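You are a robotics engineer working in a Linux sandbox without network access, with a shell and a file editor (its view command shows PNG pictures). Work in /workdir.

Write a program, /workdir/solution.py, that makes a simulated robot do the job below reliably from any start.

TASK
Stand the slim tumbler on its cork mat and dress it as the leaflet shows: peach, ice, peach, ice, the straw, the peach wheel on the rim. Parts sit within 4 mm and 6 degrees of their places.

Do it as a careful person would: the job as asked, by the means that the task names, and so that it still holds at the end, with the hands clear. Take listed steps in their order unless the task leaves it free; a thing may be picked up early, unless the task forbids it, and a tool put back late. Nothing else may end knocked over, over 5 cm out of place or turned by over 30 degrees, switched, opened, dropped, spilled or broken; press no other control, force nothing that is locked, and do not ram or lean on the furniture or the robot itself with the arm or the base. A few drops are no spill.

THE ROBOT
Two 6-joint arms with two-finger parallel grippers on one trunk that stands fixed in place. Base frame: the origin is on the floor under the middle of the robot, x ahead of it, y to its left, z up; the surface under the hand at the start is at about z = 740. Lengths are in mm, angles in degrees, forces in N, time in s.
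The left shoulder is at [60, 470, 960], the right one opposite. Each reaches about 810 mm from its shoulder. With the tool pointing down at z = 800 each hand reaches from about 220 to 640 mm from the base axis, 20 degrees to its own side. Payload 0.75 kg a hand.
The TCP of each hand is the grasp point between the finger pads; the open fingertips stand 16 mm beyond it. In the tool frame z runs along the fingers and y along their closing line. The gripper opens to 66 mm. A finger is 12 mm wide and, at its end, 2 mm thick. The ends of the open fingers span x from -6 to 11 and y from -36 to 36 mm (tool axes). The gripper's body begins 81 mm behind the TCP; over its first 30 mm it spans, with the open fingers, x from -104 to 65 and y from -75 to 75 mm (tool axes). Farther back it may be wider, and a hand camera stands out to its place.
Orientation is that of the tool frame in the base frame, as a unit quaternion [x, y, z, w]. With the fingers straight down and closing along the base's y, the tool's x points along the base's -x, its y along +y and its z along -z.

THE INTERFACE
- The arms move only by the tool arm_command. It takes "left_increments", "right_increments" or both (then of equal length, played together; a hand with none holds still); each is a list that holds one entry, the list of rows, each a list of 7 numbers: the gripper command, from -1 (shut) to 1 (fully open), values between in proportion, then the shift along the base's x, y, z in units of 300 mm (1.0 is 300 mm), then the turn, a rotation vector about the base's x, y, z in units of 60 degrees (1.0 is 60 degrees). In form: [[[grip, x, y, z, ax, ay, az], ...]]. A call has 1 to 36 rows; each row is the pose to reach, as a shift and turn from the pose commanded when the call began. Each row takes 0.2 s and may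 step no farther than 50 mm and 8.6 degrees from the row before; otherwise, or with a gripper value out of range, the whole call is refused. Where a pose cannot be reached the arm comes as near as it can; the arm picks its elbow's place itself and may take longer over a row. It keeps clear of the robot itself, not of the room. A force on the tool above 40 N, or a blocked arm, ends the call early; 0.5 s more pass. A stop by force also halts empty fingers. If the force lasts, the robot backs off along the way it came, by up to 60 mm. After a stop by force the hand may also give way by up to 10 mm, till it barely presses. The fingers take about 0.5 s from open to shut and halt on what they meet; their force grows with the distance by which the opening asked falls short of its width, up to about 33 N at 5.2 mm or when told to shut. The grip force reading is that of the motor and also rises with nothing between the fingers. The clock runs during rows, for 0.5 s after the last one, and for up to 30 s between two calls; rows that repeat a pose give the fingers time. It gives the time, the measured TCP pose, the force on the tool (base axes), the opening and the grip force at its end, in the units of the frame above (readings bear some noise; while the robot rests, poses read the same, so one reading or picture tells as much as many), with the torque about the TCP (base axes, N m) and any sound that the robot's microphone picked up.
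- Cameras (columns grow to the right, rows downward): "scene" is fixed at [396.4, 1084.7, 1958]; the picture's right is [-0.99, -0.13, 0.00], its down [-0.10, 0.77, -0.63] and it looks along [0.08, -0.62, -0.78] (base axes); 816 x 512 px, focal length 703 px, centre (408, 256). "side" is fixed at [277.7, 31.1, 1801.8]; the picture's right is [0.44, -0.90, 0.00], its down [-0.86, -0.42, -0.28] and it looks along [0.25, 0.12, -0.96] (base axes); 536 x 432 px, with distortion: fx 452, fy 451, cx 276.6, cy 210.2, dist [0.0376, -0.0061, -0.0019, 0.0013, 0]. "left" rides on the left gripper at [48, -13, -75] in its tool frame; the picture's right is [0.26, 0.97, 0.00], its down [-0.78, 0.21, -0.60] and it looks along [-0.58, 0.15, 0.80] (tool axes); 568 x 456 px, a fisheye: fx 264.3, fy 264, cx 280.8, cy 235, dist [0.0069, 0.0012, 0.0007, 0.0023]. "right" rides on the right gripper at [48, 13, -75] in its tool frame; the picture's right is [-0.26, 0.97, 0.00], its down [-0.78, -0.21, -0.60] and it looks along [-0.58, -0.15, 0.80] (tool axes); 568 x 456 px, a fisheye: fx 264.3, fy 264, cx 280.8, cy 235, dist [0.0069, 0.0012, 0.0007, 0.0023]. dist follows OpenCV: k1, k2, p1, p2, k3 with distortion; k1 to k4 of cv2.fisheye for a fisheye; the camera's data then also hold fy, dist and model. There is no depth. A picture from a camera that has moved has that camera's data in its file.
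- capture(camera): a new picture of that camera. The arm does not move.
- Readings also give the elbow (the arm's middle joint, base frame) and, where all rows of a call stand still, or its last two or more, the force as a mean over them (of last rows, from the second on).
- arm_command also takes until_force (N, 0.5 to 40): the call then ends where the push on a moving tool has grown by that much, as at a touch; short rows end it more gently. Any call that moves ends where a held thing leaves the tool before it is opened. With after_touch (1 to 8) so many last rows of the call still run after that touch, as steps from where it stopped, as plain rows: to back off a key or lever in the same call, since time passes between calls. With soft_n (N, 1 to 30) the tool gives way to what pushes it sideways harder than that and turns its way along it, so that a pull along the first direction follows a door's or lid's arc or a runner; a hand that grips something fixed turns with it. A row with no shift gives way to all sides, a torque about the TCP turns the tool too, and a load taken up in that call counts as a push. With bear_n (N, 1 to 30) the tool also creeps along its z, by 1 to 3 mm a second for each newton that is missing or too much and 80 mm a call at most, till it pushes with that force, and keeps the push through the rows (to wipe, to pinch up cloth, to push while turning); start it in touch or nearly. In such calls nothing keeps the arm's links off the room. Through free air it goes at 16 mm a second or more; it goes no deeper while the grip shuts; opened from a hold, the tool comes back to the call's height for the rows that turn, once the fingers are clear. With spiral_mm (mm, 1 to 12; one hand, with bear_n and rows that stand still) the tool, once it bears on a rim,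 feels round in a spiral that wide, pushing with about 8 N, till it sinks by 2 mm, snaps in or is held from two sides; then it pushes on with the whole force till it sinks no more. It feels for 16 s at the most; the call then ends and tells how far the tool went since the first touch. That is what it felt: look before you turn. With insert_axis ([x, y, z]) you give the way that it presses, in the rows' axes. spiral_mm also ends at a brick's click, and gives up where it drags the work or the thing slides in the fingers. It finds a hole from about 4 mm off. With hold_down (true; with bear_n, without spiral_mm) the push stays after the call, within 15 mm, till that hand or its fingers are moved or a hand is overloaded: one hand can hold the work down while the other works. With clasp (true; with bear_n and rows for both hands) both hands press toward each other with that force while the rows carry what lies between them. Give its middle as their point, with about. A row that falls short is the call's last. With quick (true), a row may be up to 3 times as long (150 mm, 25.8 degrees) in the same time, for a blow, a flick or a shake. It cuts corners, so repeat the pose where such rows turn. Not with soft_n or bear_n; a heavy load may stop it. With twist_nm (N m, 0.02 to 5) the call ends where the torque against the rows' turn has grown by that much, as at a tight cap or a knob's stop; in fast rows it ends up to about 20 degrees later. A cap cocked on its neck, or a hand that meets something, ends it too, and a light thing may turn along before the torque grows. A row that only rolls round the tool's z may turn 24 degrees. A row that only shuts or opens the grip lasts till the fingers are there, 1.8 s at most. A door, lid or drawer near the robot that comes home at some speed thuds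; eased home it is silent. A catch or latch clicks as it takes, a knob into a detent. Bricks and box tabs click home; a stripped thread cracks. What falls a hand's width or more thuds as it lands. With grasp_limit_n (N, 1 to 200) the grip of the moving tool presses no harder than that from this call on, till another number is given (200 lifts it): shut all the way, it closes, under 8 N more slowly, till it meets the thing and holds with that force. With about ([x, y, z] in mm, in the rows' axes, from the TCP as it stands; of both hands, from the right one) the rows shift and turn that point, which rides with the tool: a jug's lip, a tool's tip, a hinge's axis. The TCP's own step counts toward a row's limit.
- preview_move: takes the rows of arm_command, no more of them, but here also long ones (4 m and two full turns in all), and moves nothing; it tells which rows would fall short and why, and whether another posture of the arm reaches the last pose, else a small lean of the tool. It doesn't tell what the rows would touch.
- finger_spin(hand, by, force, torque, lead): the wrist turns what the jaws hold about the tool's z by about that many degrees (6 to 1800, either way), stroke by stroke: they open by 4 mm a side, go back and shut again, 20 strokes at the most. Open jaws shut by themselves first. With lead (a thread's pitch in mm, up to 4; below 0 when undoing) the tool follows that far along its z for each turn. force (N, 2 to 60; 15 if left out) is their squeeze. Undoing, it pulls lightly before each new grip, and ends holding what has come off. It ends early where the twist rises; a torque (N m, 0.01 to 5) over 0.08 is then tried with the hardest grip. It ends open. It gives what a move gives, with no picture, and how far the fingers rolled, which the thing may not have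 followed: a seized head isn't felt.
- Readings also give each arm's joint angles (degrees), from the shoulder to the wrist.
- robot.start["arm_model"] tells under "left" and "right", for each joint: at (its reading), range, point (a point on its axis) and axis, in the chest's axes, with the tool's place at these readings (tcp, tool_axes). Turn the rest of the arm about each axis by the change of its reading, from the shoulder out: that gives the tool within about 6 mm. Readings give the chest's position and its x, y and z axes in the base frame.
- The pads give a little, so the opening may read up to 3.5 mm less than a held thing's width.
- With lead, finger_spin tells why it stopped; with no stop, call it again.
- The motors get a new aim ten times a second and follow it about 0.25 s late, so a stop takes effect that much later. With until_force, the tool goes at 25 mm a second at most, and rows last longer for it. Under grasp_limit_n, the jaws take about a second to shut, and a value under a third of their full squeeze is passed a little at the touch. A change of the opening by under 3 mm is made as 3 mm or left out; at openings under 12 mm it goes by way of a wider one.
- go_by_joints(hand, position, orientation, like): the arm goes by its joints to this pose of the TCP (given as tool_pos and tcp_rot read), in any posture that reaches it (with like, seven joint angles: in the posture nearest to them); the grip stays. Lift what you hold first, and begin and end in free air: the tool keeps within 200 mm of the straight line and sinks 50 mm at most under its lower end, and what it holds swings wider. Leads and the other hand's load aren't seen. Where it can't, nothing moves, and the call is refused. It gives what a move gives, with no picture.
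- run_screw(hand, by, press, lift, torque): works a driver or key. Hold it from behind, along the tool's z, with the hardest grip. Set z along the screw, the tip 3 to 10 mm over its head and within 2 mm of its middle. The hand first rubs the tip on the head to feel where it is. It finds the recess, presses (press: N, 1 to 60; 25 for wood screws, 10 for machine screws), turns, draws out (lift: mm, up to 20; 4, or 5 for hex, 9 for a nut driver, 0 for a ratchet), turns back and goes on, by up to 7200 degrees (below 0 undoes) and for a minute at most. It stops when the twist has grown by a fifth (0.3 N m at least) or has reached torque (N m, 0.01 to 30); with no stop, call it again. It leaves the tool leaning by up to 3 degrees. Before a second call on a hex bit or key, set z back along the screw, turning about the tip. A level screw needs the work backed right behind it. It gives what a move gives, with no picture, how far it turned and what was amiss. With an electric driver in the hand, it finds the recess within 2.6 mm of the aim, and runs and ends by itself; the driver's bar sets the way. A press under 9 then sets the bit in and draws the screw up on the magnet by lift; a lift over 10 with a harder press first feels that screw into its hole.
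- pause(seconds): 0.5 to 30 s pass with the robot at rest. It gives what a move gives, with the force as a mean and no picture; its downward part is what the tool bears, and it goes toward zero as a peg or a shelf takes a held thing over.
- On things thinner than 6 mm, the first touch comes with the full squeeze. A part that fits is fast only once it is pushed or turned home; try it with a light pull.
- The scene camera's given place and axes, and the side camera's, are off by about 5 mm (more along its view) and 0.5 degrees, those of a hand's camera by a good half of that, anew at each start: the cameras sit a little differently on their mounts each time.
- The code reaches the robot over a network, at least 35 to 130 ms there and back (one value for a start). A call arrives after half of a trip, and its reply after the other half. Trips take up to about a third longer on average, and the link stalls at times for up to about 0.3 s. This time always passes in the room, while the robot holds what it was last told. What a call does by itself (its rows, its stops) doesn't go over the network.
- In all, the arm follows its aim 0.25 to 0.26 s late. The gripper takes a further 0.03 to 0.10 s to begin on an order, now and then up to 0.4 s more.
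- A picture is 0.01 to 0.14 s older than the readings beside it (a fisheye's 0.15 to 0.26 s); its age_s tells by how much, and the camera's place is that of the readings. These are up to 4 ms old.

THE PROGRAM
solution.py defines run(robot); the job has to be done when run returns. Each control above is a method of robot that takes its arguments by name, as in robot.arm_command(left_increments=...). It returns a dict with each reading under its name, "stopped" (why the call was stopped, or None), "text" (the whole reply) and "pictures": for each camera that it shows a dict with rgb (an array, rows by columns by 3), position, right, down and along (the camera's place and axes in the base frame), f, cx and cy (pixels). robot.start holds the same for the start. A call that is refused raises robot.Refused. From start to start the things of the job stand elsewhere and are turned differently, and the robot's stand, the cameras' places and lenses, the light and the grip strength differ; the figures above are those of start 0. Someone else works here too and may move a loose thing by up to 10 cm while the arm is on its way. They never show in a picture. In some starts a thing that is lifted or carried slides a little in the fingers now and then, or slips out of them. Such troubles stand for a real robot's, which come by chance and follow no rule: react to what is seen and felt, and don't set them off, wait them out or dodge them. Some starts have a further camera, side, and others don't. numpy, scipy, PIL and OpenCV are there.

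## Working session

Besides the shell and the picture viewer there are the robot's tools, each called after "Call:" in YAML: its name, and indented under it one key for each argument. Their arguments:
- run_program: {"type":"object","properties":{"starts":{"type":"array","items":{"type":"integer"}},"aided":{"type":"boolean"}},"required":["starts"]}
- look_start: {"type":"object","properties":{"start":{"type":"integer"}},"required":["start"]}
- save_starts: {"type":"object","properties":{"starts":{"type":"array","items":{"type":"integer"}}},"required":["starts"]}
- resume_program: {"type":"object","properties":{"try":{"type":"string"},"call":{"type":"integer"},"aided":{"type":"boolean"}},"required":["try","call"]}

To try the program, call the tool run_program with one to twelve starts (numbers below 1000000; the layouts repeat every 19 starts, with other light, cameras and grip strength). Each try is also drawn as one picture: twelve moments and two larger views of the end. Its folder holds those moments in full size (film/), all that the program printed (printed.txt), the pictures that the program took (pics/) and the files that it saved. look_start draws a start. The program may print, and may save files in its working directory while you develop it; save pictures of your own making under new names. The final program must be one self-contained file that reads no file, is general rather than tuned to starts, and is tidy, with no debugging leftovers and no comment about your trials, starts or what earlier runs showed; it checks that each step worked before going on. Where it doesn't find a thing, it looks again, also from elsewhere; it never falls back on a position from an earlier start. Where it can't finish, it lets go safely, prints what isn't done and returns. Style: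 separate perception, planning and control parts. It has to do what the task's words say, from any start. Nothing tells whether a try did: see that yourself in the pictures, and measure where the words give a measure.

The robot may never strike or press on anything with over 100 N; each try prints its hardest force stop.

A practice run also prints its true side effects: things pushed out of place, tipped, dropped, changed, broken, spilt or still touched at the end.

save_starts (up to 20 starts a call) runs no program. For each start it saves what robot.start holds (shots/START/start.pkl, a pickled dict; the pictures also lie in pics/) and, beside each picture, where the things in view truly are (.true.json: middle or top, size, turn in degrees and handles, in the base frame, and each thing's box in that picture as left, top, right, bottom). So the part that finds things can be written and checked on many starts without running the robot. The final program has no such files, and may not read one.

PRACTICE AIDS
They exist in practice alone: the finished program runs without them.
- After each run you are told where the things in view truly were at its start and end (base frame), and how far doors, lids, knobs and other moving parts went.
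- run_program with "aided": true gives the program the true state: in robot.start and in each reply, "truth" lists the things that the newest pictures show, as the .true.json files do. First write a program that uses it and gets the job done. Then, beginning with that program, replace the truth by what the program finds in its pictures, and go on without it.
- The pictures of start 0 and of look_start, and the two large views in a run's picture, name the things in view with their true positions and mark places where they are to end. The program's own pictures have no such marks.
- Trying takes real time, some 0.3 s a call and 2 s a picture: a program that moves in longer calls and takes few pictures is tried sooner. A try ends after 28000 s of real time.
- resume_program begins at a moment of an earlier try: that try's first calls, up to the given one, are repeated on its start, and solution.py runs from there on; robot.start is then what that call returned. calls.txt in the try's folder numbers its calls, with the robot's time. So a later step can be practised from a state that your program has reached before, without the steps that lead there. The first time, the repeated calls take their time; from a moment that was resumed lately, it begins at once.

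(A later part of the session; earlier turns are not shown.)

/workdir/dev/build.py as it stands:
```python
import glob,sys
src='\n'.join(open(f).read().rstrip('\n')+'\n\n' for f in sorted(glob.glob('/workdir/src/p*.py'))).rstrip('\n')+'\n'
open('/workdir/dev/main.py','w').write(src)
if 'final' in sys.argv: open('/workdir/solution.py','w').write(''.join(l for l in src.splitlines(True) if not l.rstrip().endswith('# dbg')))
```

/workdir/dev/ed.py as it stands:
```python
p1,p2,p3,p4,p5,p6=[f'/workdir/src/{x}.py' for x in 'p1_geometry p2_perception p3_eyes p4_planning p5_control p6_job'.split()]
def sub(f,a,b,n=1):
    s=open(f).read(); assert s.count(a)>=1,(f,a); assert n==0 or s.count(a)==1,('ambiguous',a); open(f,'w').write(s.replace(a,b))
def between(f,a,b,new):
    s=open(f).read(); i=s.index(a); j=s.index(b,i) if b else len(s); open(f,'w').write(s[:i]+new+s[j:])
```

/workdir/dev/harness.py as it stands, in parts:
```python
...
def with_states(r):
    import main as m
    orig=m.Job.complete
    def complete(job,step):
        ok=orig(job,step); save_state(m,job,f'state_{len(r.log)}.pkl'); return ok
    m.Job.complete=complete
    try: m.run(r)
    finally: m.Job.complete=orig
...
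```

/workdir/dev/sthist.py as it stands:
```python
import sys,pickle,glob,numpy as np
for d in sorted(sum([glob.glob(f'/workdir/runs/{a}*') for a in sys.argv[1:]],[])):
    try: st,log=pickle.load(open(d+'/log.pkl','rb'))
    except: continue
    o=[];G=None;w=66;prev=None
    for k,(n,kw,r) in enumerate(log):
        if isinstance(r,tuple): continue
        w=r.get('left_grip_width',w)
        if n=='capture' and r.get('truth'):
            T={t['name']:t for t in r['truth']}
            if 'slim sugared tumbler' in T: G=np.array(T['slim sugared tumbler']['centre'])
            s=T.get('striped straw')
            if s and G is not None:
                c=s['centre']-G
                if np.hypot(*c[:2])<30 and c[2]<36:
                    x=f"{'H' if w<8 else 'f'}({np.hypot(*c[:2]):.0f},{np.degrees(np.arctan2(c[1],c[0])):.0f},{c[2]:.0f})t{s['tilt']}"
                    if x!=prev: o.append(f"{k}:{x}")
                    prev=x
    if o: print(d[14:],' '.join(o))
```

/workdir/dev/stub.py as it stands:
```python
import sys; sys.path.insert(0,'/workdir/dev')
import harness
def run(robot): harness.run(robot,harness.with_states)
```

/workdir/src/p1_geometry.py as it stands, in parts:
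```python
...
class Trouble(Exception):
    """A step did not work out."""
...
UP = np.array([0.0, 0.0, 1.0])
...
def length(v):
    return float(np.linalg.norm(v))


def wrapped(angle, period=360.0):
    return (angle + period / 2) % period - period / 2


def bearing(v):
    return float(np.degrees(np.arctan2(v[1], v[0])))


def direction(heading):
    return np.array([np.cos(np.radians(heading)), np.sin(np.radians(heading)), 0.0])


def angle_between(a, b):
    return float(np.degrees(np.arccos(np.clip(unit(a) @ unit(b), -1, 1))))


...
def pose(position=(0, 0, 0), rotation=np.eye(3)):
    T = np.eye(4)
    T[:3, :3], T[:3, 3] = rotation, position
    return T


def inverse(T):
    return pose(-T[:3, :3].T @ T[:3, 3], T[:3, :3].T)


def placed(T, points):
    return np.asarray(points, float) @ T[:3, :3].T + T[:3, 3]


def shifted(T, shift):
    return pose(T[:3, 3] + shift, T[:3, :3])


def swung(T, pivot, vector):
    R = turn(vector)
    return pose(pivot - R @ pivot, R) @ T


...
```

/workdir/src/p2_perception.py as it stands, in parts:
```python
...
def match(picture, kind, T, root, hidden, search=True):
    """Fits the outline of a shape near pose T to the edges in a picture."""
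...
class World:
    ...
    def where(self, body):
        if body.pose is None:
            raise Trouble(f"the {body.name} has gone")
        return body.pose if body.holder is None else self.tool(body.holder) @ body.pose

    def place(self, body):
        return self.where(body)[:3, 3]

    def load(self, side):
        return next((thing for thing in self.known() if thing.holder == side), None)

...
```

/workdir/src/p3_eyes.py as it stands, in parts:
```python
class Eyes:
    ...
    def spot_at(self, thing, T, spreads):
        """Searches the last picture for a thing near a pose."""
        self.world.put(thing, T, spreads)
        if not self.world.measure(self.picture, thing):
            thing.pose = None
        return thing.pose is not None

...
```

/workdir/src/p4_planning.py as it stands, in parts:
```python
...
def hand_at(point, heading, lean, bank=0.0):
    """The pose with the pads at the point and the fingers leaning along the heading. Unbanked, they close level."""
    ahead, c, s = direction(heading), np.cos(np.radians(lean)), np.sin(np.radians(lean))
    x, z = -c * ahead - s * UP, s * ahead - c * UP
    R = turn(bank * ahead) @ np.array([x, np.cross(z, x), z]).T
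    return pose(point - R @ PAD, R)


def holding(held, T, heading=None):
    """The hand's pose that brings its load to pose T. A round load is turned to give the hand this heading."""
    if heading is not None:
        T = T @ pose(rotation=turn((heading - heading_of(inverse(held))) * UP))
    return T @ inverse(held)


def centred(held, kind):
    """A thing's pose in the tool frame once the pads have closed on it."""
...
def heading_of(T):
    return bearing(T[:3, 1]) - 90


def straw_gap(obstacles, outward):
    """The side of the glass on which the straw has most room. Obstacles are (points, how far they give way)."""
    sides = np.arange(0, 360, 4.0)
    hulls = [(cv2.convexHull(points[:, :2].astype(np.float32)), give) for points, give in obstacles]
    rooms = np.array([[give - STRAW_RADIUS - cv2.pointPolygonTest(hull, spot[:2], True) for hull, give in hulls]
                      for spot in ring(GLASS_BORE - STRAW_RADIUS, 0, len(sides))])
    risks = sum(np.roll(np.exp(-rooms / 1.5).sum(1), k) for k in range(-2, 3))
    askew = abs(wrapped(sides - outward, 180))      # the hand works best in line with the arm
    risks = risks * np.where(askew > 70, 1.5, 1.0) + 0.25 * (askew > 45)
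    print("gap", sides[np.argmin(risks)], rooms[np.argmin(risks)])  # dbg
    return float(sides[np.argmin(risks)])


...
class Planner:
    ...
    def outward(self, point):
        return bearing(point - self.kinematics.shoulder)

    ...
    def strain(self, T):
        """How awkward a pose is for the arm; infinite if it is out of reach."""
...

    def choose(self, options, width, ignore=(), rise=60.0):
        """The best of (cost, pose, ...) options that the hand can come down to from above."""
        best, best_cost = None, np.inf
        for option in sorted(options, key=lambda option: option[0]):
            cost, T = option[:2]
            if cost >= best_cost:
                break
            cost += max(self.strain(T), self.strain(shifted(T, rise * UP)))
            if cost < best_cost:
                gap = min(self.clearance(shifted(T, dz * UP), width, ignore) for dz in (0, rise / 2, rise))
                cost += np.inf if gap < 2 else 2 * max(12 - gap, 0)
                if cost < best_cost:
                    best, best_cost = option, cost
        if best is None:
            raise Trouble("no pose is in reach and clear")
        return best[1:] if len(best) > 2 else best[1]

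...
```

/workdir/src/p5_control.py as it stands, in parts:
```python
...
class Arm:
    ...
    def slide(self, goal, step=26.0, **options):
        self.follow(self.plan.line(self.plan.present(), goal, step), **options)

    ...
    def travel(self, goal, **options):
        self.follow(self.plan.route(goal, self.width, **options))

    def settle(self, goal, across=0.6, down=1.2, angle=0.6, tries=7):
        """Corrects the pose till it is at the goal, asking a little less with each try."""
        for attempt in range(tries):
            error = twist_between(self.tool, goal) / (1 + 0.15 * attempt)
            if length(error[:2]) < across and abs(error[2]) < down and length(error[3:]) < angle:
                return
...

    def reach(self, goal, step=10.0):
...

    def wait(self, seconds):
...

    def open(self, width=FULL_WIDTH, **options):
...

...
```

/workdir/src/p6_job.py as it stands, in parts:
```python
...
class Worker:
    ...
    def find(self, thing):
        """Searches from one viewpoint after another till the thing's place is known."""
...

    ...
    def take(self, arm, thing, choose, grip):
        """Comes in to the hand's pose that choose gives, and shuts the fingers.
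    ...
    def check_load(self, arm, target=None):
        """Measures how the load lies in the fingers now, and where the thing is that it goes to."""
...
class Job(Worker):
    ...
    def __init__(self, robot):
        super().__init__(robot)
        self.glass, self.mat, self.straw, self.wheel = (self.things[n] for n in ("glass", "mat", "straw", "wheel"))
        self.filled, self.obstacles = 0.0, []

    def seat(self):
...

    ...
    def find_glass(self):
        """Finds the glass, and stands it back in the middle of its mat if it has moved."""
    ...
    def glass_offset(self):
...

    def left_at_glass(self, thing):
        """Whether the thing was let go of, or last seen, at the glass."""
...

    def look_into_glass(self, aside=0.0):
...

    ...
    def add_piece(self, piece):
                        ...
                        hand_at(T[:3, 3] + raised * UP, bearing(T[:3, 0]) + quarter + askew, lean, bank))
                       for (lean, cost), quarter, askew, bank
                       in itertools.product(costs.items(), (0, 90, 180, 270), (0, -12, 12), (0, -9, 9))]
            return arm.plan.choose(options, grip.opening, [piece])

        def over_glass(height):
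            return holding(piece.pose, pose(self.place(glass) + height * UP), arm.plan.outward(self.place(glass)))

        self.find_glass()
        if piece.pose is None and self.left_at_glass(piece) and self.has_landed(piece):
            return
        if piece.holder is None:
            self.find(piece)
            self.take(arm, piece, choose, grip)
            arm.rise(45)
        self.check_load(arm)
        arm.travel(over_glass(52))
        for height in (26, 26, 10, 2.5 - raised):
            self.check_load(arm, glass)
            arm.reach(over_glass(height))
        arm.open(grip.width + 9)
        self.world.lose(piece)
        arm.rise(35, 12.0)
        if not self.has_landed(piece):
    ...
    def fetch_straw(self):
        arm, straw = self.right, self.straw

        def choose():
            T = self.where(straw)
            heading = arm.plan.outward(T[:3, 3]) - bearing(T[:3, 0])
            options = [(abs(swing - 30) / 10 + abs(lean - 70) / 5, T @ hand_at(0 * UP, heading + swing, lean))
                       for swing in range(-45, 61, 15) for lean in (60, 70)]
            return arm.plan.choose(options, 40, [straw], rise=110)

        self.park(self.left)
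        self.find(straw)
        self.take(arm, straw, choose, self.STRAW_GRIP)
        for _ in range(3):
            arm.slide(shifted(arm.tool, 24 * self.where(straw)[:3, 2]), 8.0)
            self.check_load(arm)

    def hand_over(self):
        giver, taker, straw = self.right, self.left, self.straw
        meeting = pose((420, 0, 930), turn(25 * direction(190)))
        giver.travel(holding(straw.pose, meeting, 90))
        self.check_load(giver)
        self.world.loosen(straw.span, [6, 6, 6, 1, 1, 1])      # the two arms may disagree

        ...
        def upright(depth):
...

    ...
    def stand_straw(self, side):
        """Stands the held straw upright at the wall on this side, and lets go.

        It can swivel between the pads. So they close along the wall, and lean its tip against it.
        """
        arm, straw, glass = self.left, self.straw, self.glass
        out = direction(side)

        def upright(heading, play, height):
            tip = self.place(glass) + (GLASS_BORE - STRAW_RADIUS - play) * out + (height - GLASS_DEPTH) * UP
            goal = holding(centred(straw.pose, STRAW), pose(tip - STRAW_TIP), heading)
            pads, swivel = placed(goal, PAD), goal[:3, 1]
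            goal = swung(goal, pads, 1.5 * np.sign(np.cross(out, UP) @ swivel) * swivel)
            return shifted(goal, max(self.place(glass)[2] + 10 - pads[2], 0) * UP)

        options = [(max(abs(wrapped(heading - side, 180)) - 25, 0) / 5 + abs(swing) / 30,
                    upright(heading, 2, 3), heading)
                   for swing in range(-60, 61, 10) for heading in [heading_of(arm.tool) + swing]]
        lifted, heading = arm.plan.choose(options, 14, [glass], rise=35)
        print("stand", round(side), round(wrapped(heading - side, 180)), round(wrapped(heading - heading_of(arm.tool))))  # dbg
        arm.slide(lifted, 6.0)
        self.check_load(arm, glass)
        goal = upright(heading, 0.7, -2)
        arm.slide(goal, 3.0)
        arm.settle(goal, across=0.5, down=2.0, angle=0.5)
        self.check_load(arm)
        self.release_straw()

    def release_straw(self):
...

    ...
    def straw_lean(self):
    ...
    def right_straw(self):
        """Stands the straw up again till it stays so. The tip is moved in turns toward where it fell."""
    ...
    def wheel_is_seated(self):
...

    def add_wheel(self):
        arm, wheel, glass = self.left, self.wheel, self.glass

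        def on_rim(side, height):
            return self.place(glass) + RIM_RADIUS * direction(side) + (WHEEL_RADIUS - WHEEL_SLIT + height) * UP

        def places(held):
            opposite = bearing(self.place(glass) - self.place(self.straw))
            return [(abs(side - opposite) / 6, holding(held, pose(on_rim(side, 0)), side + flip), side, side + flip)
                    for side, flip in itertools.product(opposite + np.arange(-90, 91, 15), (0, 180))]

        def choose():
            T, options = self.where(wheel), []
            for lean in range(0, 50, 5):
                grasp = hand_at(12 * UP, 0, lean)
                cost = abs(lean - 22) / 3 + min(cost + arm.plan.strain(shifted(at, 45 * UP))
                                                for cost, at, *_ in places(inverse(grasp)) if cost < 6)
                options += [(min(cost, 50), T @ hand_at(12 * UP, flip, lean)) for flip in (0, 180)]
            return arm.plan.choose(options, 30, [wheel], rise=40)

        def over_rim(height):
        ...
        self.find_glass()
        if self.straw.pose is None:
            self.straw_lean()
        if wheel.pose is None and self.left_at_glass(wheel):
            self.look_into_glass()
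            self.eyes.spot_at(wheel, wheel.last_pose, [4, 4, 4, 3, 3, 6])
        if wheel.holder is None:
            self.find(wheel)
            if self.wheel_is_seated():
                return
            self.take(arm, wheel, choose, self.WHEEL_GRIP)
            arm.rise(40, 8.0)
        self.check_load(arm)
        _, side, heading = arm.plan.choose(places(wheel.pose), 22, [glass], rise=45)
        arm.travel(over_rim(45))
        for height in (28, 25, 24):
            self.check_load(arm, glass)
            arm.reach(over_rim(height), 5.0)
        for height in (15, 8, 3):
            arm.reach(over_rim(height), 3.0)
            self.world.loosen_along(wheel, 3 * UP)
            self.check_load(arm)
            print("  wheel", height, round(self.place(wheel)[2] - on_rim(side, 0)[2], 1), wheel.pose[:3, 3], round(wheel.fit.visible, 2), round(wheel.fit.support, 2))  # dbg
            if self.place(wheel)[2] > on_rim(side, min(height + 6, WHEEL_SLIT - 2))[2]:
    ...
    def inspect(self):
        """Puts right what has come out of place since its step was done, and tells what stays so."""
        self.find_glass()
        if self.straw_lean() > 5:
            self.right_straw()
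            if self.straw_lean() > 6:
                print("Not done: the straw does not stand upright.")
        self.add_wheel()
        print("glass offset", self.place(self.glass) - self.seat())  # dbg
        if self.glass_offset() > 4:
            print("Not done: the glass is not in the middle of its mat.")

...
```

```bash
cd /workdir && cat > /tmp/e76.py <<'EOF'
import sys; sys.path.insert(0,'dev')
from ed import *
sub(p4, '''    askew = abs(wrapped(sides - outward, 180))      # the hand works best in line with the arm
    risks = risks * np.where(askew > 70, 1.5, 1.0) + 0.25 * (askew > 45)
''', '''    askew = abs(wrapped(sides - outward, 180))      # across the arm, the wheel's place opposite is hard to reach
    risks = risks * np.interp(askew, (55, 70, 80), (1, 2, 8)) + 0.25 * (askew > 45)
''')
sub(p6, '''        It can swivel between the pads. So they close along the wall, and lean its tip against it.
''', '''        It can swivel between the pads. So they close along the wall, and lean its tip against it
        to straighten it, before they take it in to its place.
''')
sub(p6, '''        goal = upright(heading, 0.7, -2)
        arm.slide(goal, 3.0)
        arm.settle(goal, across=0.5, down=2.0, angle=0.5)
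        self.check_load(arm)
''', '''        goal = upright(heading, 0.5, 2)
        for shift in (0, -2 * out, -2 * out - 4 * UP):
            arm.slide(shifted(goal, shift), 3.0)
            arm.settle(shifted(goal, shift), across=0.5, down=1.5, angle=0.5, tries=4)
        self.check_load(arm)
''')
sub(p6, '''    def add_wheel(self):
''', '''    def side_of(self, thing):
        return bearing(self.place(thing) - self.place(self.glass))

    def add_wheel(self, anew=False):
''')
sub(p6, '''            opposite = bearing(self.place(glass) - self.place(self.straw))
            return [(abs(side - opposite) / 6, holding(held, pose(on_rim(side, 0)), side + flip), side, side + flip)
                    for side, flip in itertools.product(opposite + np.arange(-90, 91, 15), (0, 180))]
''', '''            opposite = self.side_of(self.straw) + 180
            sides = [opposite + sign * off for off in (0, 3, 6, 10, 15, 20, 30, 45) for sign in (-1, 1)]
            return [(1.5 * abs(side - opposite), holding(held, pose(on_rim(side, 0)), side + flip), side, side + flip)
                    for side, flip in itertools.product(sides[1:], (0, 180))]
''')
sub(p6, '''            for lean in range(0, 50, 5):
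                grasp = hand_at(12 * UP, 0, lean)
                cost = abs(lean - 22) / 3 + min(cost + arm.plan.strain(shifted(at, 45 * UP))
                                                for cost, at, *_ in places(inverse(grasp)) if cost < 6)
                options += [(min(cost, 50), T @ hand_at(12 * UP, flip, lean)) for flip in (0, 180)]
''', '''            for lean in range(0, 50, 5):
                cost, _ = arm.plan.cheapest(places(inverse(hand_at(12 * UP, 0, lean))), 22, [glass, wheel], rise=45)
                options += [(abs(lean - 22) / 3 + min(cost, 99), T @ hand_at(12 * UP, flip, lean)) for flip in (0, 180)]
''')
sub(p6, '''            if self.wheel_is_seated():
                return
''', '''            if self.wheel_is_seated() and not anew:
                return
''')
sub(p6, '''        self.find_glass()
        if self.straw_lean() > 5:
            self.right_straw()
            if self.straw_lean() > 6:
                print("Not done: the straw does not stand upright.")
        self.add_wheel()
''', '''        self.find_glass()
        fallen = self.straw_lean() > 5
        if fallen:
            self.right_straw()
            if self.straw_lean() > 6:
                print("Not done: the straw does not stand upright.")
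        self.add_wheel(anew=fallen and self.wheel.pose is not None and self.wheel_offside() > 6)
''')
sub(p4, '''    def choose(self, options, width, ignore=(), rise=60.0):
        """The best of (cost, pose, ...) options that the hand can come down to from above."""
''', '''    def cheapest(self, options, width, ignore, rise):
        """The full cost and the best of (cost, pose, ...) options that the hand can come down to from above."""
''')
sub(p4, '''        if best is None:
            raise Trouble("no pose is in reach and clear")
''', '''        return best_cost, best

    def choose(self, options, width, ignore=(), rise=60.0):
        """The best option, less its cost."""
        _, best = self.cheapest(options, width, ignore, rise)
        if best is None:
            raise Trouble("no pose is in reach and clear")
''')
EOF
python /tmp/e76.py; grep -n "def shifted" -A4 src/p1*.py; grep -n "def load\b" -A3 src/p2*.py;  grep -n "def lose" -A8 src/p2*.py; grep -n "def where" -A8 src/p2*.py
```

```text
89:def shifted(T, shift):
90-    return pose(T[:3, 3] + shift, T[:3, :3])
91-
92-
93-def swung(T, pivot, vector):
425:    def load(self, side):
426-        return next((thing for thing in self.known() if thing.holder == side), None)
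427-
428-    def read(self, reply):
406:    def lose(self, thing):
407-        if thing.pose is not None:
408-            thing.last_pose = self.where(thing)
409-        thing.pose, thing.holder = None, None
410-
411-    def known(self):
412-        return [thing for thing in self.things.values() if thing.pose is not None]
413-
414-    def tool(self, side):
417:    def where(self, body):
418-        if body.pose is None:
419-            raise Trouble(f"the {body.name} has gone")
420-        return body.pose if body.holder is None else self.tool(body.holder) @ body.pose
421-
422-    def place(self, body):
423-        return self.where(body)[:3, 3]
424-
425-    def load(self, side):
```

```bash
cd /workdir && cat > /tmp/e77.py <<'EOF'
import sys; sys.path.insert(0,'dev')
from ed import *
sub(p6, '''        self.filled, self.obstacles = 0.0, []
''', '''        self.filled, self.obstacles, self.leeway = 0.0, [], 7.0
''')
sub(p6, '''    def side_of(self, thing):
        return bearing(self.place(thing) - self.place(self.glass))

    def add_wheel(self, anew=False):
''', '''    def offside(self, point):
        """How far round the rim a point is from the side opposite the straw."""
        middle = self.place(self.glass)
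        return abs(wrapped(bearing(point - middle) - bearing(middle - self.place(self.straw))))

    def wheel_is_placed(self):
        """Finds the wheel, and tells whether it sits on the rim as nearly opposite the straw as was in reach."""
        wheel = self.wheel
        if self.straw.pose is None:
            self.straw_lean()
        if wheel.pose is None and self.left_at_glass(wheel):
            self.look_into_glass()
            self.eyes.spot_at(wheel, wheel.last_pose, [4, 4, 4, 3, 3, 6])
        self.find(wheel)
        print("offside", round(self.offside(self.place(wheel)), 1), self.leeway)  # dbg
        return wheel.holder is None and self.wheel_is_seated() and self.offside(self.place(wheel)) < self.leeway

    def add_wheel(self):
''')
sub(p6, '''            opposite = self.side_of(self.straw) + 180
''', '''            opposite = bearing(self.place(glass) - self.place(self.straw))
''')
between(p6, '''        self.find_glass()
        if self.straw.pose is None:
            self.straw_lean()
        if wheel.pose is None and self.left_at_glass(wheel):''', '''            self.take(arm, wheel, choose, self.WHEEL_GRIP)
''', '''        self.find_glass()
        if self.wheel_is_placed():
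            return
        if wheel.holder is None:
''')
sub(p6, '''        arm.travel(over_rim(45))
''', '''        self.leeway = self.offside(on_rim(side, 0)) + 7
        print("wheel side", round(wrapped(side - arm.plan.outward(self.place(glass)))), round(self.leeway - 7), "lean", round(angle_between(-over_rim(0)[:3, 2], UP)))  # dbg
        arm.travel(over_rim(45))
''')
between(p6, '''        self.find_glass()
        fallen = self.straw_lean() > 5''', '''        print("glass offset", self.place(self.glass) - self.seat())  # dbg
        if self.glass_offset() > 4:''', '''        for _ in range(3):
            self.find_glass()
            if self.wheel.holder is None and self.straw_lean() > 4.5:
                self.right_straw()
            if self.wheel_is_placed():
                break
            self.add_wheel()
        if self.straw_lean() > 6:
            print("Not done: the straw does not stand upright.")
''')
EOF
python /tmp/e77.py; cat dev/ed.py; sed -n '/def wheel_is_seated/,/def complete/p' src/p6*.py
```

```text
p1,p2,p3,p4,p5,p6=[f'/workdir/src/{x}.py' for x in 'p1_geometry p2_perception p3_eyes p4_planning p5_control p6_job'.split()]
def sub(f,a,b,n=1):
    s=open(f).read(); assert s.count(a)>=1,(f,a); assert n==0 or s.count(a)==1,('ambiguous',a); open(f,'w').write(s.replace(a,b))
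def between(f,a,b,new):
    s=open(f).read(); i=s.index(a); j=s.index(b,i) if b else len(s); open(f,'w').write(s[:i]+new+s[j:])
    def wheel_is_seated(self):
        T = self.where(self.wheel)
        offset = T[:3, 3] - self.place(self.glass)
        error = length([length(offset[:2]) - RIM_RADIUS, offset[2] - WHEEL_RADIUS + WHEEL_SLIT])
        askew = angle_between(np.cross(offset, UP), T[:3, 1])
        if error < 20: print("wheel seat", round(length(offset[:2]), 1), round(offset[2], 1), round(wrapped(bearing(T[:3, 0]) - bearing(offset), 180), 1), round(min(askew, 180 - askew), 1))  # dbg
        return error < 3.5 and min(askew, 180 - askew) < 5.5

    def offside(self, point):
        """How far round the rim a point is from the side opposite the straw."""
        middle = self.place(self.glass)
        return abs(wrapped(bearing(point - middle) - bearing(middle - self.place(self.straw))))

    def wheel_is_placed(self):
        """Finds the wheel, and tells whether it sits on the rim as nearly opposite the straw as was in reach."""
        wheel = self.wheel
        if self.straw.pose is None:
            self.straw_lean()
        if wheel.pose is None and self.left_at_glass(wheel):
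            self.look_into_glass()
            self.eyes.spot_at(wheel, wheel.last_pose, [4, 4, 4, 3, 3, 6])
        self.find(wheel)
        print("offside", round(self.offside(self.place(wheel)), 1), self.leeway)  # dbg
        return wheel.holder is None and self.wheel_is_seated() and self.offside(self.place(wheel)) < self.leeway

    def add_wheel(self):
        arm, wheel, glass = self.left, self.wheel, self.glass

        def on_rim(side, height):
            return self.place(glass) + RIM_RADIUS * direction(side) + (WHEEL_RADIUS - WHEEL_SLIT + height) * UP

        def places(held):
            opposite = bearing(self.place(glass) - self.place(self.straw))
            sides = [opposite + sign * off for off in (0, 3, 6, 10, 15, 20, 30, 45) for sign in (-1, 1)]
            return [(1.5 * abs(side - opposite), holding(held, pose(on_rim(side, 0)), side + flip), side, side + flip)
                    for side, flip in itertools.product(sides[1:], (0, 180))]

        def choose():
            T, options = self.where(wheel), []
            for lean in range(0, 50, 5):
                cost, _ = arm.plan.cheapest(places(inverse(hand_at(12 * UP, 0, lean))), 22, [glass, wheel], rise=45)
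                options += [(abs(lean - 22) / 3 + min(cost, 99), T @ hand_at(12 * UP, flip, lean)) for flip in (0, 180)]
            return arm.plan.choose(options, 30, [wheel], rise=40)

        def over_rim(height):
            return holding(wheel.pose, pose(on_rim(side, height)), heading)

        self.find_glass()
        if self.wheel_is_placed():
            return
        if wheel.holder is None:
            self.take(arm, wheel, choose, self.WHEEL_GRIP)
            arm.rise(40, 8.0)
        self.check_load(arm)
        _, side, heading = arm.plan.choose(places(wheel.pose), 22, [glass], rise=45)
        self.leeway = self.offside(on_rim(side, 0)) + 7
        print("wheel side", round(wrapped(side - arm.plan.outward(self.place(glass)))), round(self.leeway - 7), "lean", round(angle_between(-over_rim(0)[:3, 2], UP)))  # dbg
        arm.travel(over_rim(45))
        for height in (28, 25, 24):
            self.check_load(arm, glass)
            arm.reach(over_rim(height), 5.0)
        for height in (15, 8, 3):
            arm.reach(over_rim(height), 3.0)
            self.world.loosen_along(wheel, 3 * UP)
            self.check_load(arm)
            print("  wheel", height, round(self.place(wheel)[2] - on_rim(side, 0)[2], 1), wheel.pose[:3, 3], round(wheel.fit.visible, 2), round(wheel.fit.support, 2))  # dbg
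            if self.place(wheel)[2] > on_rim(side, min(height + 6, WHEEL_SLIT - 2))[2]:
                arm.rise(25, 8.0)
                raise Trouble("the wheel's slit has not taken the rim")
        arm.reach(over_rim(0), 3.0)
        seated = self.where(wheel)
        arm.open(arm.width + 10)
        self.world.put(wheel, seated, [1.5, 1.5, 1.5, 0.7, 0.7, 2])
        arm.rise(35, 8.0)
        arm.open()
        self.confirm(arm, wheel)
        self.look_into_glass()
        self.confirm(arm, wheel)
        if not self.wheel_is_seated():
            raise Trouble("the wheel does not sit right on the rim")

    def inspect(self):
        """Puts right what has come out of place since its step was done, and tells what stays so."""
        for _ in range(3):
            self.find_glass()
            if self.wheel.holder is None and self.straw_lean() > 4.5:
                self.right_straw()
            if self.wheel_is_placed():
                break
            self.add_wheel()
        if self.straw_lean() > 6:
            print("Not done: the straw does not stand upright.")
        print("glass offset", self.place(self.glass) - self.seat())  # dbg
        if self.glass_offset() > 4:
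            print("Not done: the glass is not in the middle of its mat.")

    def complete(self, step):
```

```bash
cd /workdir && cat > /tmp/e78.py <<'EOF'
import sys; sys.path.insert(0,'dev')
from ed import *
sub(p6, '''            sides = [opposite + sign * off for off in (0, 3, 6, 10, 15, 20, 30, 45) for sign in (-1, 1)]
''', '')
sub(p6, 'itertools.product(sides[1:], (0, 180))]', 'itertools.product(opposite + np.arange(-45, 46, 3), (0, 180))]')
sub(p6, '''        if self.straw_lean() > 6:
            print("Not done: the straw does not stand upright.")
        print("glass offset"''', '''        if angle_between(self.where(self.straw)[:3, 2], UP) > 6:
            print("Not done: the straw does not stand upright.")
        print("glass offset"''')
EOF
python /tmp/e78.py && python dev/build.py && cp dev/stub.py solution.py
```

```text
(no output)
```

Call:
run_program:
  starts: [0,4,5,9,12,14]
  aided: true

```text
start 0: the program ran to its end; ended at 882 s after 722 calls; force stops 0; side effects: none; picture: runs/069_start0/film.png
truly, at the start (base frame, mm): rimmed cork mat middle [588.0, 239.0, 745.0], turned -75.0 degrees; slim sugared tumbler middle [538.0, 382.0, 820.0], turned -92.0 degrees; peach piece middle [418.0, 125.0, 764.0], turned -91.0 degrees; ice block middle [678.0, 501.0, 760.0], turned -112.0 degrees; peach piece middle [456.0, 69.0, 764.0], turned -111.0 degrees; ice block middle [647.0, 450.0, 760.0], turned -126.0 degrees; peach wheel middle [418.0, 17.0, 786.0], turned -103.0 degrees; striped straw middle [611.0, -86.0, 841.0], turned -90.0 degrees; garnish board middle [430.0, 65.0, 761.0], turned -103.0 degrees
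truly, at the end (base frame, mm): rimmed cork mat middle [588.0, 239.0, 745.0], turned -75.0 degrees; slim sugared tumbler middle [587.0, 240.0, 825.0], turned -105.0 degrees; peach piece middle [595.0, 237.0, 833.0], turned -114.0 degrees; ice block middle [581.0, 241.0, 864.0], turned -101.0 degrees; peach piece middle [588.0, 243.0, 773.0], turned -16.0 degrees; ice block middle [582.0, 246.0, 804.0], turned 151.0 degrees; peach wheel middle [593.0, 267.0, 909.0], turned -99.0 degrees; striped straw middle [579.0, 222.0, 854.0], turned -147.0 degrees; peach cube middle [349.0, -549.0, 753.0], turned -105.0 degrees; cocktail cherry middle [396.0, -561.0, 753.0], turned -78.0 degrees; square fruit dish middle [366.0, -579.0, 746.0], turned -105.0 degrees; peach cube middle [383.0, -609.0, 753.0], turned -87.0 degrees; steel ice pan middle [665.0, 475.0, 746.0], turned -120.0 degrees; wooden straw stand middle [609.0, -84.0, 765.0], turned -90.0 degrees
[651] Trying again, as the wheel is not where it was.
calls 722 pics 170 cpu 51

start 4: the program ran to its end; ended at 608 s after 520 calls; force stops 0; side effects: none; picture: runs/069_start4/film.png
truly, at the start (base frame, mm): rimmed cork mat middle [574.0, 240.0, 745.0], turned -114.0 degrees; slim sugared tumbler middle [684.0, 384.0, 820.0], turned -123.0 degrees; peach piece middle [458.0, 144.0, 764.0], turned -99.0 degrees; ice block middle [592.0, 536.0, 760.0], turned -95.0 degrees; peach piece middle [489.0, 84.0, 764.0], turned -119.0 degrees; ice block middle [578.0, 479.0, 760.0], turned -109.0 degrees; peach wheel middle [444.0, 37.0, 786.0], turned -111.0 degrees; striped straw middle [574.0, -179.0, 841.0], turned -74.0 degrees; garnish board middle [462.0, 84.0, 761.0], turned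 -111.0 degrees; wooden straw stand middle [571.0, -178.0, 765.0], turned -74.0 degrees; steel ice pan middle [587.0, 508.0, 746.0], turned -103.0 degrees
truly, at the end (base frame, mm): rimmed cork mat middle [574.0, 240.0, 745.0], turned -114.0 degrees; slim sugared tumbler middle [573.0, 240.0, 825.0], turned -140.0 degrees; peach piece middle [567.0, 244.0, 832.0], turned -132.0 degrees; ice block middle [573.0, 247.0, 863.0], turned -98.0 degrees; peach piece middle [574.0, 244.0, 773.0], turned -45.0 degrees; ice block middle [569.0, 237.0, 803.0], turned 137.0 degrees; peach wheel middle [550.0, 255.0, 909.0], turned -34.0 degrees; striped straw middle [590.0, 228.0, 854.0], turned 12.0 degrees; steel ice pan middle [587.0, 508.0, 746.0], turned -103.0 degrees; wooden straw stand middle [572.0, -179.0, 765.0], turned -74.0 degrees; peach cube middle [349.0, -548.0, 753.0], turned -105.0 degrees; cocktail cherry middle [396.0, -561.0, 753.0], turned -78.0 degrees; square fruit dish middle [366.0, -579.0, 746.0], turned -105.0 degrees; peach cube middle [384.0, -609.0, 753.0], turned -87.0 degrees
[39] Trying again, as the glass is not in the middle of its mat.
calls 520 pics 128 cpu 34

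start 5: the program ran to its end; ended at 605 s after 503 calls; force stops 0; side effects: none; picture: runs/069_start5/film.png
truly, at the start (base frame, mm): rimmed cork mat middle [565.0, 268.0, 745.0], turned -121.0 degrees; slim sugared tumbler middle [495.0, 384.0, 820.0], turned -97.0 degrees; peach piece middle [399.0, 113.0, 764.0], turned -114.0 degrees; ice block middle [565.0, 588.0, 760.0], turned -127.0 degrees; peach piece middle [413.0, 47.0, 764.0], turned -134.0 degrees; ice block middle [523.0, 546.0, 760.0], turned -141.0 degrees; peach wheel middle [357.0, 13.0, 786.0], turned -126.0 degrees; striped straw middle [569.0, -178.0, 841.0], turned -77.0 degrees; garnish board middle [387.0, 54.0, 761.0], turned -126.0 degrees; wooden straw stand middle [566.0, -177.0, 765.0], turned -77.0 degrees; steel ice pan middle [546.0, 566.0, 746.0], turned -135.0 degrees
truly, at the end (base frame, mm): rimmed cork mat middle [565.0, 268.0, 745.0], turned -121.0 degrees; slim sugared tumbler middle [563.0, 268.0, 825.0], turned -107.0 degrees; peach piece middle [556.0, 271.0, 833.0], turned -118.0 degrees; ice block middle [557.0, 272.0, 864.0], turned 139.0 degrees; peach piece middle [560.0, 266.0, 773.0], turned -21.0 degrees; ice block middle [568.0, 264.0, 804.0], turned 142.0 degrees; peach wheel middle [538.0, 256.0, 909.0], turned 26.0 degrees; striped straw middle [581.0, 276.0, 854.0], turned 46.0 degrees; steel ice pan middle [546.0, 566.0, 746.0], turned -135.0 degrees; peach cube middle [349.0, -549.0, 753.0], turned -105.0 degrees; cocktail cherry middle [396.0, -561.0, 753.0], turned -78.0 degrees; wooden straw stand middle [566.0, -177.0, 765.0], turned -77.0 degrees; square fruit dish middle [366.0, -579.0, 746.0], turned -105.0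 degrees; peach cube middle [383.0, -609.0, 753.0], turned -87.0 degrees
[39] Trying again, as the glass is not in the middle of its mat.
calls 503 pics 135 cpu 34

start 9: the program ran to its end; ended at 590 s after 491 calls; force stops 0; side effects: none; picture: runs/069_start9/film.png
truly, at the start (base frame, mm): rimmed cork mat middle [556.0, 233.0, 745.0], turned -69.0 degrees; slim sugared tumbler middle [545.0, 398.0, 820.0], turned -106.0 degrees; peach piece middle [396.0, 159.0, 764.0], turned -88.0 degrees; ice block middle [692.0, 526.0, 760.0], turned -137.0 degrees; peach piece middle [438.0, 106.0, 764.0], turned -108.0 degrees; ice block middle [643.0, 493.0, 760.0], turned -151.0 degrees; peach wheel middle [403.0, 51.0, 786.0], turned -100.0 degrees; striped straw middle [595.0, -93.0, 841.0], turned -82.0 degrees; garnish board middle [412.0, 101.0, 761.0], turned -100.0 degrees; wooden straw stand middle [593.0, -92.0, 765.0], turned -82.0 degrees; steel ice pan middle [670.0, 508.0, 746.0], turned -145.0 degrees
truly, at the end (base frame, mm): rimmed cork mat middle [556.0, 233.0, 745.0], turned -69.0 degrees; slim sugared tumbler middle [555.0, 233.0, 825.0], turned -123.0 degrees; peach piece middle [562.0, 230.0, 832.0], turned -23.0 degrees; ice block middle [549.0, 237.0, 863.0], turned 149.0 degrees; peach piece middle [560.0, 227.0, 773.0], turned -71.0 degrees; ice block middle [552.0, 240.0, 803.0], turned -164.0 degrees; peach wheel middle [530.0, 222.0, 909.0], turned 23.0 degrees; striped straw middle [575.0, 243.0, 854.0], turned 44.0 degrees; peach cube middle [349.0, -549.0, 753.0], turned -105.0 degrees; cocktail cherry middle [396.0, -561.0, 753.0], turned -78.0 degrees; square fruit dish middle [366.0, -579.0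, 746.0], turned -105.0 degrees; peach cube middle [383.0, -609.0, 753.0], turned -87.0 degrees; steel ice pan middle [670.0, 508.0, 746.0], turned -145.0 degrees; wooden straw stand middle [594.0, -92.0, 765.0], turned -82.0 degrees
calls 491 pics 126 cpu 35

start 12: the program ran to its end; ended at 595 s after 501 calls; force stops 0; side effects: none; picture: runs/069_start12/film.png
truly, at the start (base frame, mm): rimmed cork mat middle [584.0, 279.0, 745.0], turned -128.0 degrees; slim sugared tumbler middle [686.0, 398.0, 820.0], turned -130.0 degrees; peach piece middle [391.0, 105.0, 764.0], turned -99.0 degrees; ice block middle [719.0, 579.0, 760.0], turned -120.0 degrees; peach piece middle [422.0, 45.0, 764.0], turned -119.0 degrees; ice block middle [682.0, 533.0, 760.0], turned -134.0 degrees; peach wheel middle [378.0, -2.0, 786.0], turned -111.0 degrees; striped straw middle [597.0, -68.0, 841.0], turned -66.0 degrees; garnish board middle [395.0, 44.0, 761.0], turned -111.0 degrees; wooden straw stand middle [594.0, -67.0, 765.0], turned -66.0 degrees; steel ice pan middle [703.0, 555.0, 746.0], turned -128.0 degrees
truly, at the end (base frame, mm): rimmed cork mat middle [584.0, 279.0, 745.0], turned -128.0 degrees; slim sugared tumbler middle [584.0, 279.0, 825.0], turned -143.0 degrees; peach piece middle [578.0, 282.0, 831.0], turned -118.0 degrees; ice block middle [588.0, 276.0, 803.0], turned -179.0 degrees; peach piece middle [584.0, 275.0, 773.0], turned -52.0 degrees; ice block middle [578.0, 283.0, 862.0], turned 148.0 degrees; peach wheel middle [565.0, 260.0, 909.0], turned 43.0 degrees; striped straw middle [601.0, 295.0, 854.0], turned 60.0 degrees; peach cube middle [349.0, -548.0, 753.0], turned -105.0 degrees; cocktail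 cherry middle [396.0, -561.0, 753.0], turned -78.0 degrees; square fruit dish middle [366.0, -579.0, 746.0], turned -105.0 degrees; peach cube middle [384.0, -609.0, 753.0], turned -87.0 degrees; wooden straw stand middle [596.0, -68.0, 765.0], turned -66.0 degrees; steel ice pan middle [703.0, 555.0, 746.0], turned -128.0 degrees
[50] Trying again, as the glass is not in the middle of its mat.
[363] Trying again, as a piece is in the straw's way.
calls 501 pics 133 cpu 33

start 14: the program ran to its end; ended at 726 s after 588 calls; force stops 0; side effects: none; picture: runs/069_start14/film.png
truly, at the start (base frame, mm): rimmed cork mat middle [592.0, 264.0, 745.0], turned -87.0 degrees; slim sugared tumbler middle [541.0, 417.0, 820.0], turned -96.0 degrees; peach piece middle [425.0, 105.0, 764.0], turned -127.0 degrees; ice block middle [592.0, 606.0, 760.0], turned -116.0 degrees; peach piece middle [425.0, 38.0, 764.0], turned -147.0 degrees; ice block middle [559.0, 556.0, 760.0], turned -130.0 degrees; peach wheel middle [363.0, 17.0, 786.0], turned -139.0 degrees; striped straw middle [525.0, -192.0, 841.0], turned -84.0 degrees; garnish board middle [401.0, 50.0, 761.0], turned -139.0 degrees; wooden straw stand middle [523.0, -190.0, 765.0], turned -84.0 degrees
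truly, at the end (base frame, mm): rimmed cork mat middle [592.0, 264.0, 745.0], turned -87.0 degrees; slim sugared tumbler middle [592.0, 263.0, 825.0], turned -110.0 degrees; peach piece middle [593.0, 271.0, 832.0], turned -101.0 degrees; ice block middle [593.0, 263.0, 803.0], turned 109.0 degrees; peach piece middle [588.0, 260.0, 773.0], turned -25.0 degrees; ice block middle [587.0, 258.0, 863.0], turned 143.0 degrees; peach wheel middle [573.0, 283.0, 909.0], turned -47.0 degrees; striped straw middle [607.0, 246.0, 854.0], turned 14.0 degrees; wooden straw stand middle [523.0, -191.0, 765.0], turned -84.0 degrees; steel ice pan middle [578.0, 581.0, 746.0], turned -124.0 degrees; peach cube middle [349.0, -549.0, 753.0], turned -105.0 degrees; cocktail cherry middle [396.0, -561.0, 753.0], turned -78.0 degrees; square fruit dish middle [366.0, -579.0, 746.0], turned -105.0 degrees; peach cube middle [383.0, -609.0, 753.0], turned -87.0 degrees
calls 588 pics 133 cpu 40
```

```bash
cd /workdir && python dev/sthist.py 069 | cut -c1-900; for s in 0 4 5 9 12 14; do echo "== $s"; grep -h "gap\|^.[0-9]*. stand\|lean\|offside\|wheel seat\|Trying" runs/069_start$s/dbg.txt | tr '\n' ';' | cut -c1-1100; echo; done
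```

```text
069_start0 320:H(22,-103,31)t1 322:H(21,-104,29)t2 324:H(20,-96,34)t1 336:H(19,-96,29)t1 341:f(21,-133,28)t8 364:H(20,-131,28)t9 366:H(22,-98,32)t1 382:H(19,-102,30)t1 387:f(21,-85,29)t4 406:H(21,-85,29)t5 408:H(22,-82,35)t1 419:H(20,-90,29)t1 424:f(20,-131,28)t7 441:H(18,-131,28)t8 443:H(22,-98,32)t1 457:H(20,-99,30)t0 462:f(20,-139,28)t8 487:H(19,-137,28)t9 489:H(19,-129,29)t6 495:H(20,-131,29)t3 500:f(20,-135,29)t4 532:H(20,-131,29)t6 534:H(19,-118,30)t5 545:H(18,-112,31)t5 551:f(18,-119,28)t6 578:H(18,-119,28)t6 580:H(23,-103,32)t0 591:H(20,-110,31)t1 596:f(19,-111,29)t1 691:f(19,-111,29)t0 701:f(20,-114,29)t0
069_start12 407:H(21,59,33)t3 410:H(21,59,29)t3 412:H(22,58,34)t1 420:H(21,45,29)t1 425:f(21,45,29)t1 483:f(23,43,29)t0
069_start14 367:H(19,-51,29)t2 377:H(20,-53,31)t1 387:H(20,-45,29)t2 393:f(19,-47,29)t2 446:f(20,-57,29)t3 453:f(22,-68,29)t5 504:H(21,-67,30)t5 506:H(22,-51,29)t1 518:H(20,-57,29)t1 524:f(21,-45,29)t3 558:H(21,-49,29)t3 560:H(22,-54,30)t0 571:H(21,-49,32)t1 576:f(23,-49,29)t0
069_start4 361:H(19,-43,29)t2 363:H(20,-41,29)t2 365:H(20,-37,31)t2 378:H(20,-33,29)t2 383:f(20,-41,29)t3 418:H(21,-37,30)t2 420:H(22,-34,29)t2 426:H(20,-37,29)t3 431:f(20,-37,29)t3 499:f(21,-35,29)t3
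069_start5 340:H(20,57,31)t4 342:H(21,55,29)t4 344:H(18,45,34)t2 353:H(20,37,29)t2 358:f(20,37,29)t2 414:f(19,35,29)t2 421:f(20,24,29)t2 427:f(20,24,29)t3 461:f(20,24,29)t2 482:f(19,28,29)t2 485:f(20,24,29)t2
069_start9 314:H(21,49,32)t3 316:H(21,49,29)t3 333:H(19,35,32)t2 339:f(20,30,29)t2 396:f(22,22,29)t3 405:f(22,24,29)t3 479:f(22,27,29)t3
== 0
[281] gap 268.0 [6.4 8.7 6.2 4.9];[323] stand 268 27 -40;[344] lean 9.7 0.49;[365] stand -104 28 -50;[390] lean 3.8 0.53;[407] stand -90 24 -40;[427] lean 7.6 0.44;[442] stand -96 31 -40;[465] lean 8.5 0.55;[488] stand -138 -27 40;[503] lean 4.5 0.61;[533] stand -121 -45 40;[554] lean 6.5 0.49;[579] stand -109 33 -50;[599] lean 0.3 0.47;[604] lean 0.7 0.46;[604] offside 161.4 7.0;[651] Trying again, as the wheel is not where it was.;[653] offside 161.9 7.0;[677] wheel side 104 9 lean 35;[714] wheel seat 26.9 4.5 3.7 3.7;[718] lean 1.3 0.56;[718] offside 7.3 15.999999999999886;[718] wheel seat 26.8 4.1 3.8 3.8;

== 4
[39] Trying again, as the glass is not in the middle of its mat.;[316] gap 324.0 [8.  4.8 9.9 6.6];[364] stand 324 11 0;[386] lean 2.8 0.53;[419] stand -36 12 0;[434] lean 1.5 0.35;[439] lean 1.4 0.45;[439] offside 92.5 7.0;[474] wheel side 169 0 lean 20;[512] wheel seat 27.0 3.1 0.2 0.2;[516] lean 1.2 0.41;[516] offside 0.3 7.0;[516] wheel seat 27.2 2.9 0.2 0.2;

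== 5
[39] Trying again, as the glass is not in the middle of its mat.;[298] gap 36.0 [5.2 3.3 5.  3.6];[343] stand 36 -26 30;[361] lean 1.6 0.51;[366] lean 1.7 0.53;[366] offside 13.2 7.0;[400] wheel side -120 0 lean 20;[431] wheel seat 26.9 3.1 1.4 1.5;[435] lean 2.1 0.61;[435] offside 7.7 7.000000000000028;[435] wheel seat 27.2 2.9 1.5 1.5;[435] offside 7.7 7.000000000000028;[435] wheel seat 27.2 2.9 1.5 1.5;[462] wheel side -132 0 lean 20;[495] wheel seat 27.1 3.2 -0.1 0.2;[499] lean 2.2 0.68;[499] offside 0.8 7.000000000000028;[499] wheel seat 27.2 3.1 0.1 0.1;

== 9
[275] gap 32.0 [8.4 4.8 3.4 4.4];[317] stand 32 -26 30;[342] lean 1.9 0.54;[347] lean 2.1 0.65;[347] offside 17.5 7.0;[377] wheel side -122 0 lean 20;[409] wheel seat 26.7 3.0 -1.2 1.2;[413] lean 3.6 0.58;[413] offside 10.6 7.000000000000028;[413] wheel seat 26.7 2.9 -1.2 1.3;[413] offside 10.6 7.000000000000028;[413] wheel seat 26.7 2.9 -1.2 1.3;[445] wheel side -132 0 lean 20;[483] wheel seat 27.1 3.1 -1.8 1.8;[487] lean 2.8 0.47;[487] offside 0.3 7.000000000000057;[487] wheel seat 27.1 3.0 -1.9 1.9;

== 12
[50] Trying again, as the glass is not in the middle of its mat.;[322] gap 12.0 [5.8 7.7 4.9 6.2];[363] Trying again, as a piece is in the straw's way.;[364] gap 44.0 [8.3 4.3 5.9 4.  6.8];[411] stand 44 -22 40;[428] lean 0.3 0.49;[433] lean 1.1 0.48;[433] offside 10.6 7.0;[455] wheel side -117 0 lean 25;[493] wheel seat 26.6 4.1 -1.7 1.7;[497] lean 0.2 0.59;[497] offside 1.6 7.0;[497] wheel seat 26.9 3.8 -1.9 1.9;

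== 14
[306] gap 316.0 [6.  5.  5.6 4.3];[376] stand 316 22 0;[396] lean 2.1 0.56;[401] lean 2.1 0.55;[401] offside 94.2 7.0;[434] wheel side 154 0 lean 20;[468] wheel seat 27.3 3.0 0.1 0.3;[472] lean 5.6 0.08;[476] lean 5.3 0.3;[505] stand -53 20 -10;[527] lean 2.8 0.41;[559] stand -49 26 0;[579] lean 0.3 0.35;[584] lean 0.4 0.36;[584] offside 0.9 7.0;[584] wheel seat 27.7 3.2 0.4 0.8;
```

```bash
cd /workdir && cat > dev/exp5.py <<'EOF'
import itertools, numpy as np
def install(m,variants,count):
    from contextlib import suppress
    UP=m.UP
    def state(j):
        T=j.where(j.straw); g=j.place(j.glass); tip=m.placed(T,m.STRAW_TIP)-g; out=m.direction(m.bearing(T[:3,3]-g)); a=T[:3,2]
        return 'tip %.1f z %.1f mid %.1f rad %.1f tan %.1f'%(m.length(tip[:2]),tip[2]+146,m.length((T[:3,3]-g)[:2]),np.degrees(a@out),np.degrees(a@np.cross(UP,out)))
    def stand(j,side):
        arm,straw,glass=j.left,j.straw,j.glass; out=m.direction(side); V=j.variant
        def upright(heading,play,height,swing=1.5):
            tip=j.place(glass)+(23-play)*out+(height-146)*UP
            goal=m.holding(m.centred(straw.pose,m.STRAW),m.pose(tip-m.STRAW_TIP),heading)
            pads,swivel=m.placed(goal,m.PAD),goal[:3,1]
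            goal=m.swung(goal,pads,swing*np.sign(np.cross(out,UP)@swivel)*swivel)
            return m.shifted(goal,max(j.place(glass)[2]+10-pads[2],0)*UP)
        options=[(max(abs(m.wrapped(heading-side,180))-25,0)/5+abs(swing)/30,upright(heading,2,3),heading) for swing in range(-60,61,10) for heading in [m.heading_of(arm.tool)+swing]]
        lifted,heading=arm.plan.choose(options,14,[glass],rise=35)
        arm.slide(lifted,6.0); j.check_load(arm,glass)
        def go(goal,down=1.5,tries=4): arm.slide(goal,3.0); arm.settle(goal,across=.5,down=down,angle=.5,tries=tries)
        if V=='A': go(upright(heading,.7,-2),2.0,7)
        if V=='C':
            goal=upright(heading,.5,4)
            for shift in(0,-2*out,-2*out-6*UP): go(m.shifted(goal,shift))
        if V=='E':
            go(upright(heading,2.5,4,0)); j.check_load(arm,glass)
            goal=upright(heading,2.5,4,0)
            for shift in(0,-6*UP): go(m.shifted(goal,shift))
        j.check_load(arm); m.print('held',V,round(side),round(m.wrapped(heading-side,180)),state(j)); j.release_straw()
    def right(j):
        arm,straw=j.left,j.straw
        def choose():
            T=j.where(straw); heading,top=arm.plan.outward(T[:3,3])-m.bearing(T[:3,0]),95-12
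            return arm.plan.choose([(abs(s)/10,T@m.hand_at(top*UP,heading+s,29)) for s in(0,-20,20)],40,[straw],rise=30)
        for V,height in zip((variants*count),itertools.cycle((30,60,0,90))):
            j.straw_lean(); m.print('free',state(j)); j.variant=V
            side=m.bearing(m.placed(straw.pose,m.STRAW_TIP+height*UP)-j.place(j.glass))
            with suppress(m.Trouble):
                j.take(arm,straw,choose,j.STRAW_GRIP); j.stand_straw(side)
            if arm.opening<15: j.release_straw()
            arm.wait(20)
        j.straw_lean(); m.print('free',state(j))
    m.Job.stand_straw=stand; m.Job.right_straw=right; m.Job.variant=variants[-1]
    steps=m.Job.steps; m.Job.steps=lambda j:steps(j)[:7]; m.Job.withdraw=lambda j:None
EOF
cat > solution.py <<'EOF'
import sys; sys.path.insert(0,'/workdir/dev')
import harness, exp5
def entry(r):
    import main as m
    exp5.install(m,'ACE',3); harness.with_states(r)
def run(robot): harness.run(robot,entry)
EOF
cat > dev/exp5r.py <<'EOF'
import sys,pickle,glob,re,numpy as np
for d in sorted(glob.glob(f'/workdir/runs/{sys.argv[1]}_*')):
    st,log=pickle.load(open(d+'/log.pkl','rb')); print(d[14:]); held=None
    def truth(k):
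        for n,kw,r in log[:k][::-1]:
            if n=='capture':
                T={t['name']:t for t in r['truth']}
                if 'striped straw' in T and 'slim sugared tumbler' in T:
                    c=np.array(T['striped straw']['centre'])-T['slim sugared tumbler']['centre']
                    return '(%.0f,%.0f,%.0f)t%d'%(np.hypot(*c[:2]),np.degrees(np.arctan2(c[1],c[0])),c[2],T['striped straw']['tilt'])
    short=lambda s:re.sub(r'(tip|z|mid|rad|tan) ','',s.strip())
    for l in open(d+'/dbg.txt'):
        k=re.match(r'\[(\d+)\] (held|free) (.*)',l)
        if k and k[2]=='held': held=short(k[3])+' '+truth(int(k[1]))
        elif k and held: print(' ',held,'->',short(k[3]),truth(int(k[1]))); held=None
    del log
EOF
```

```text
(no output)
```

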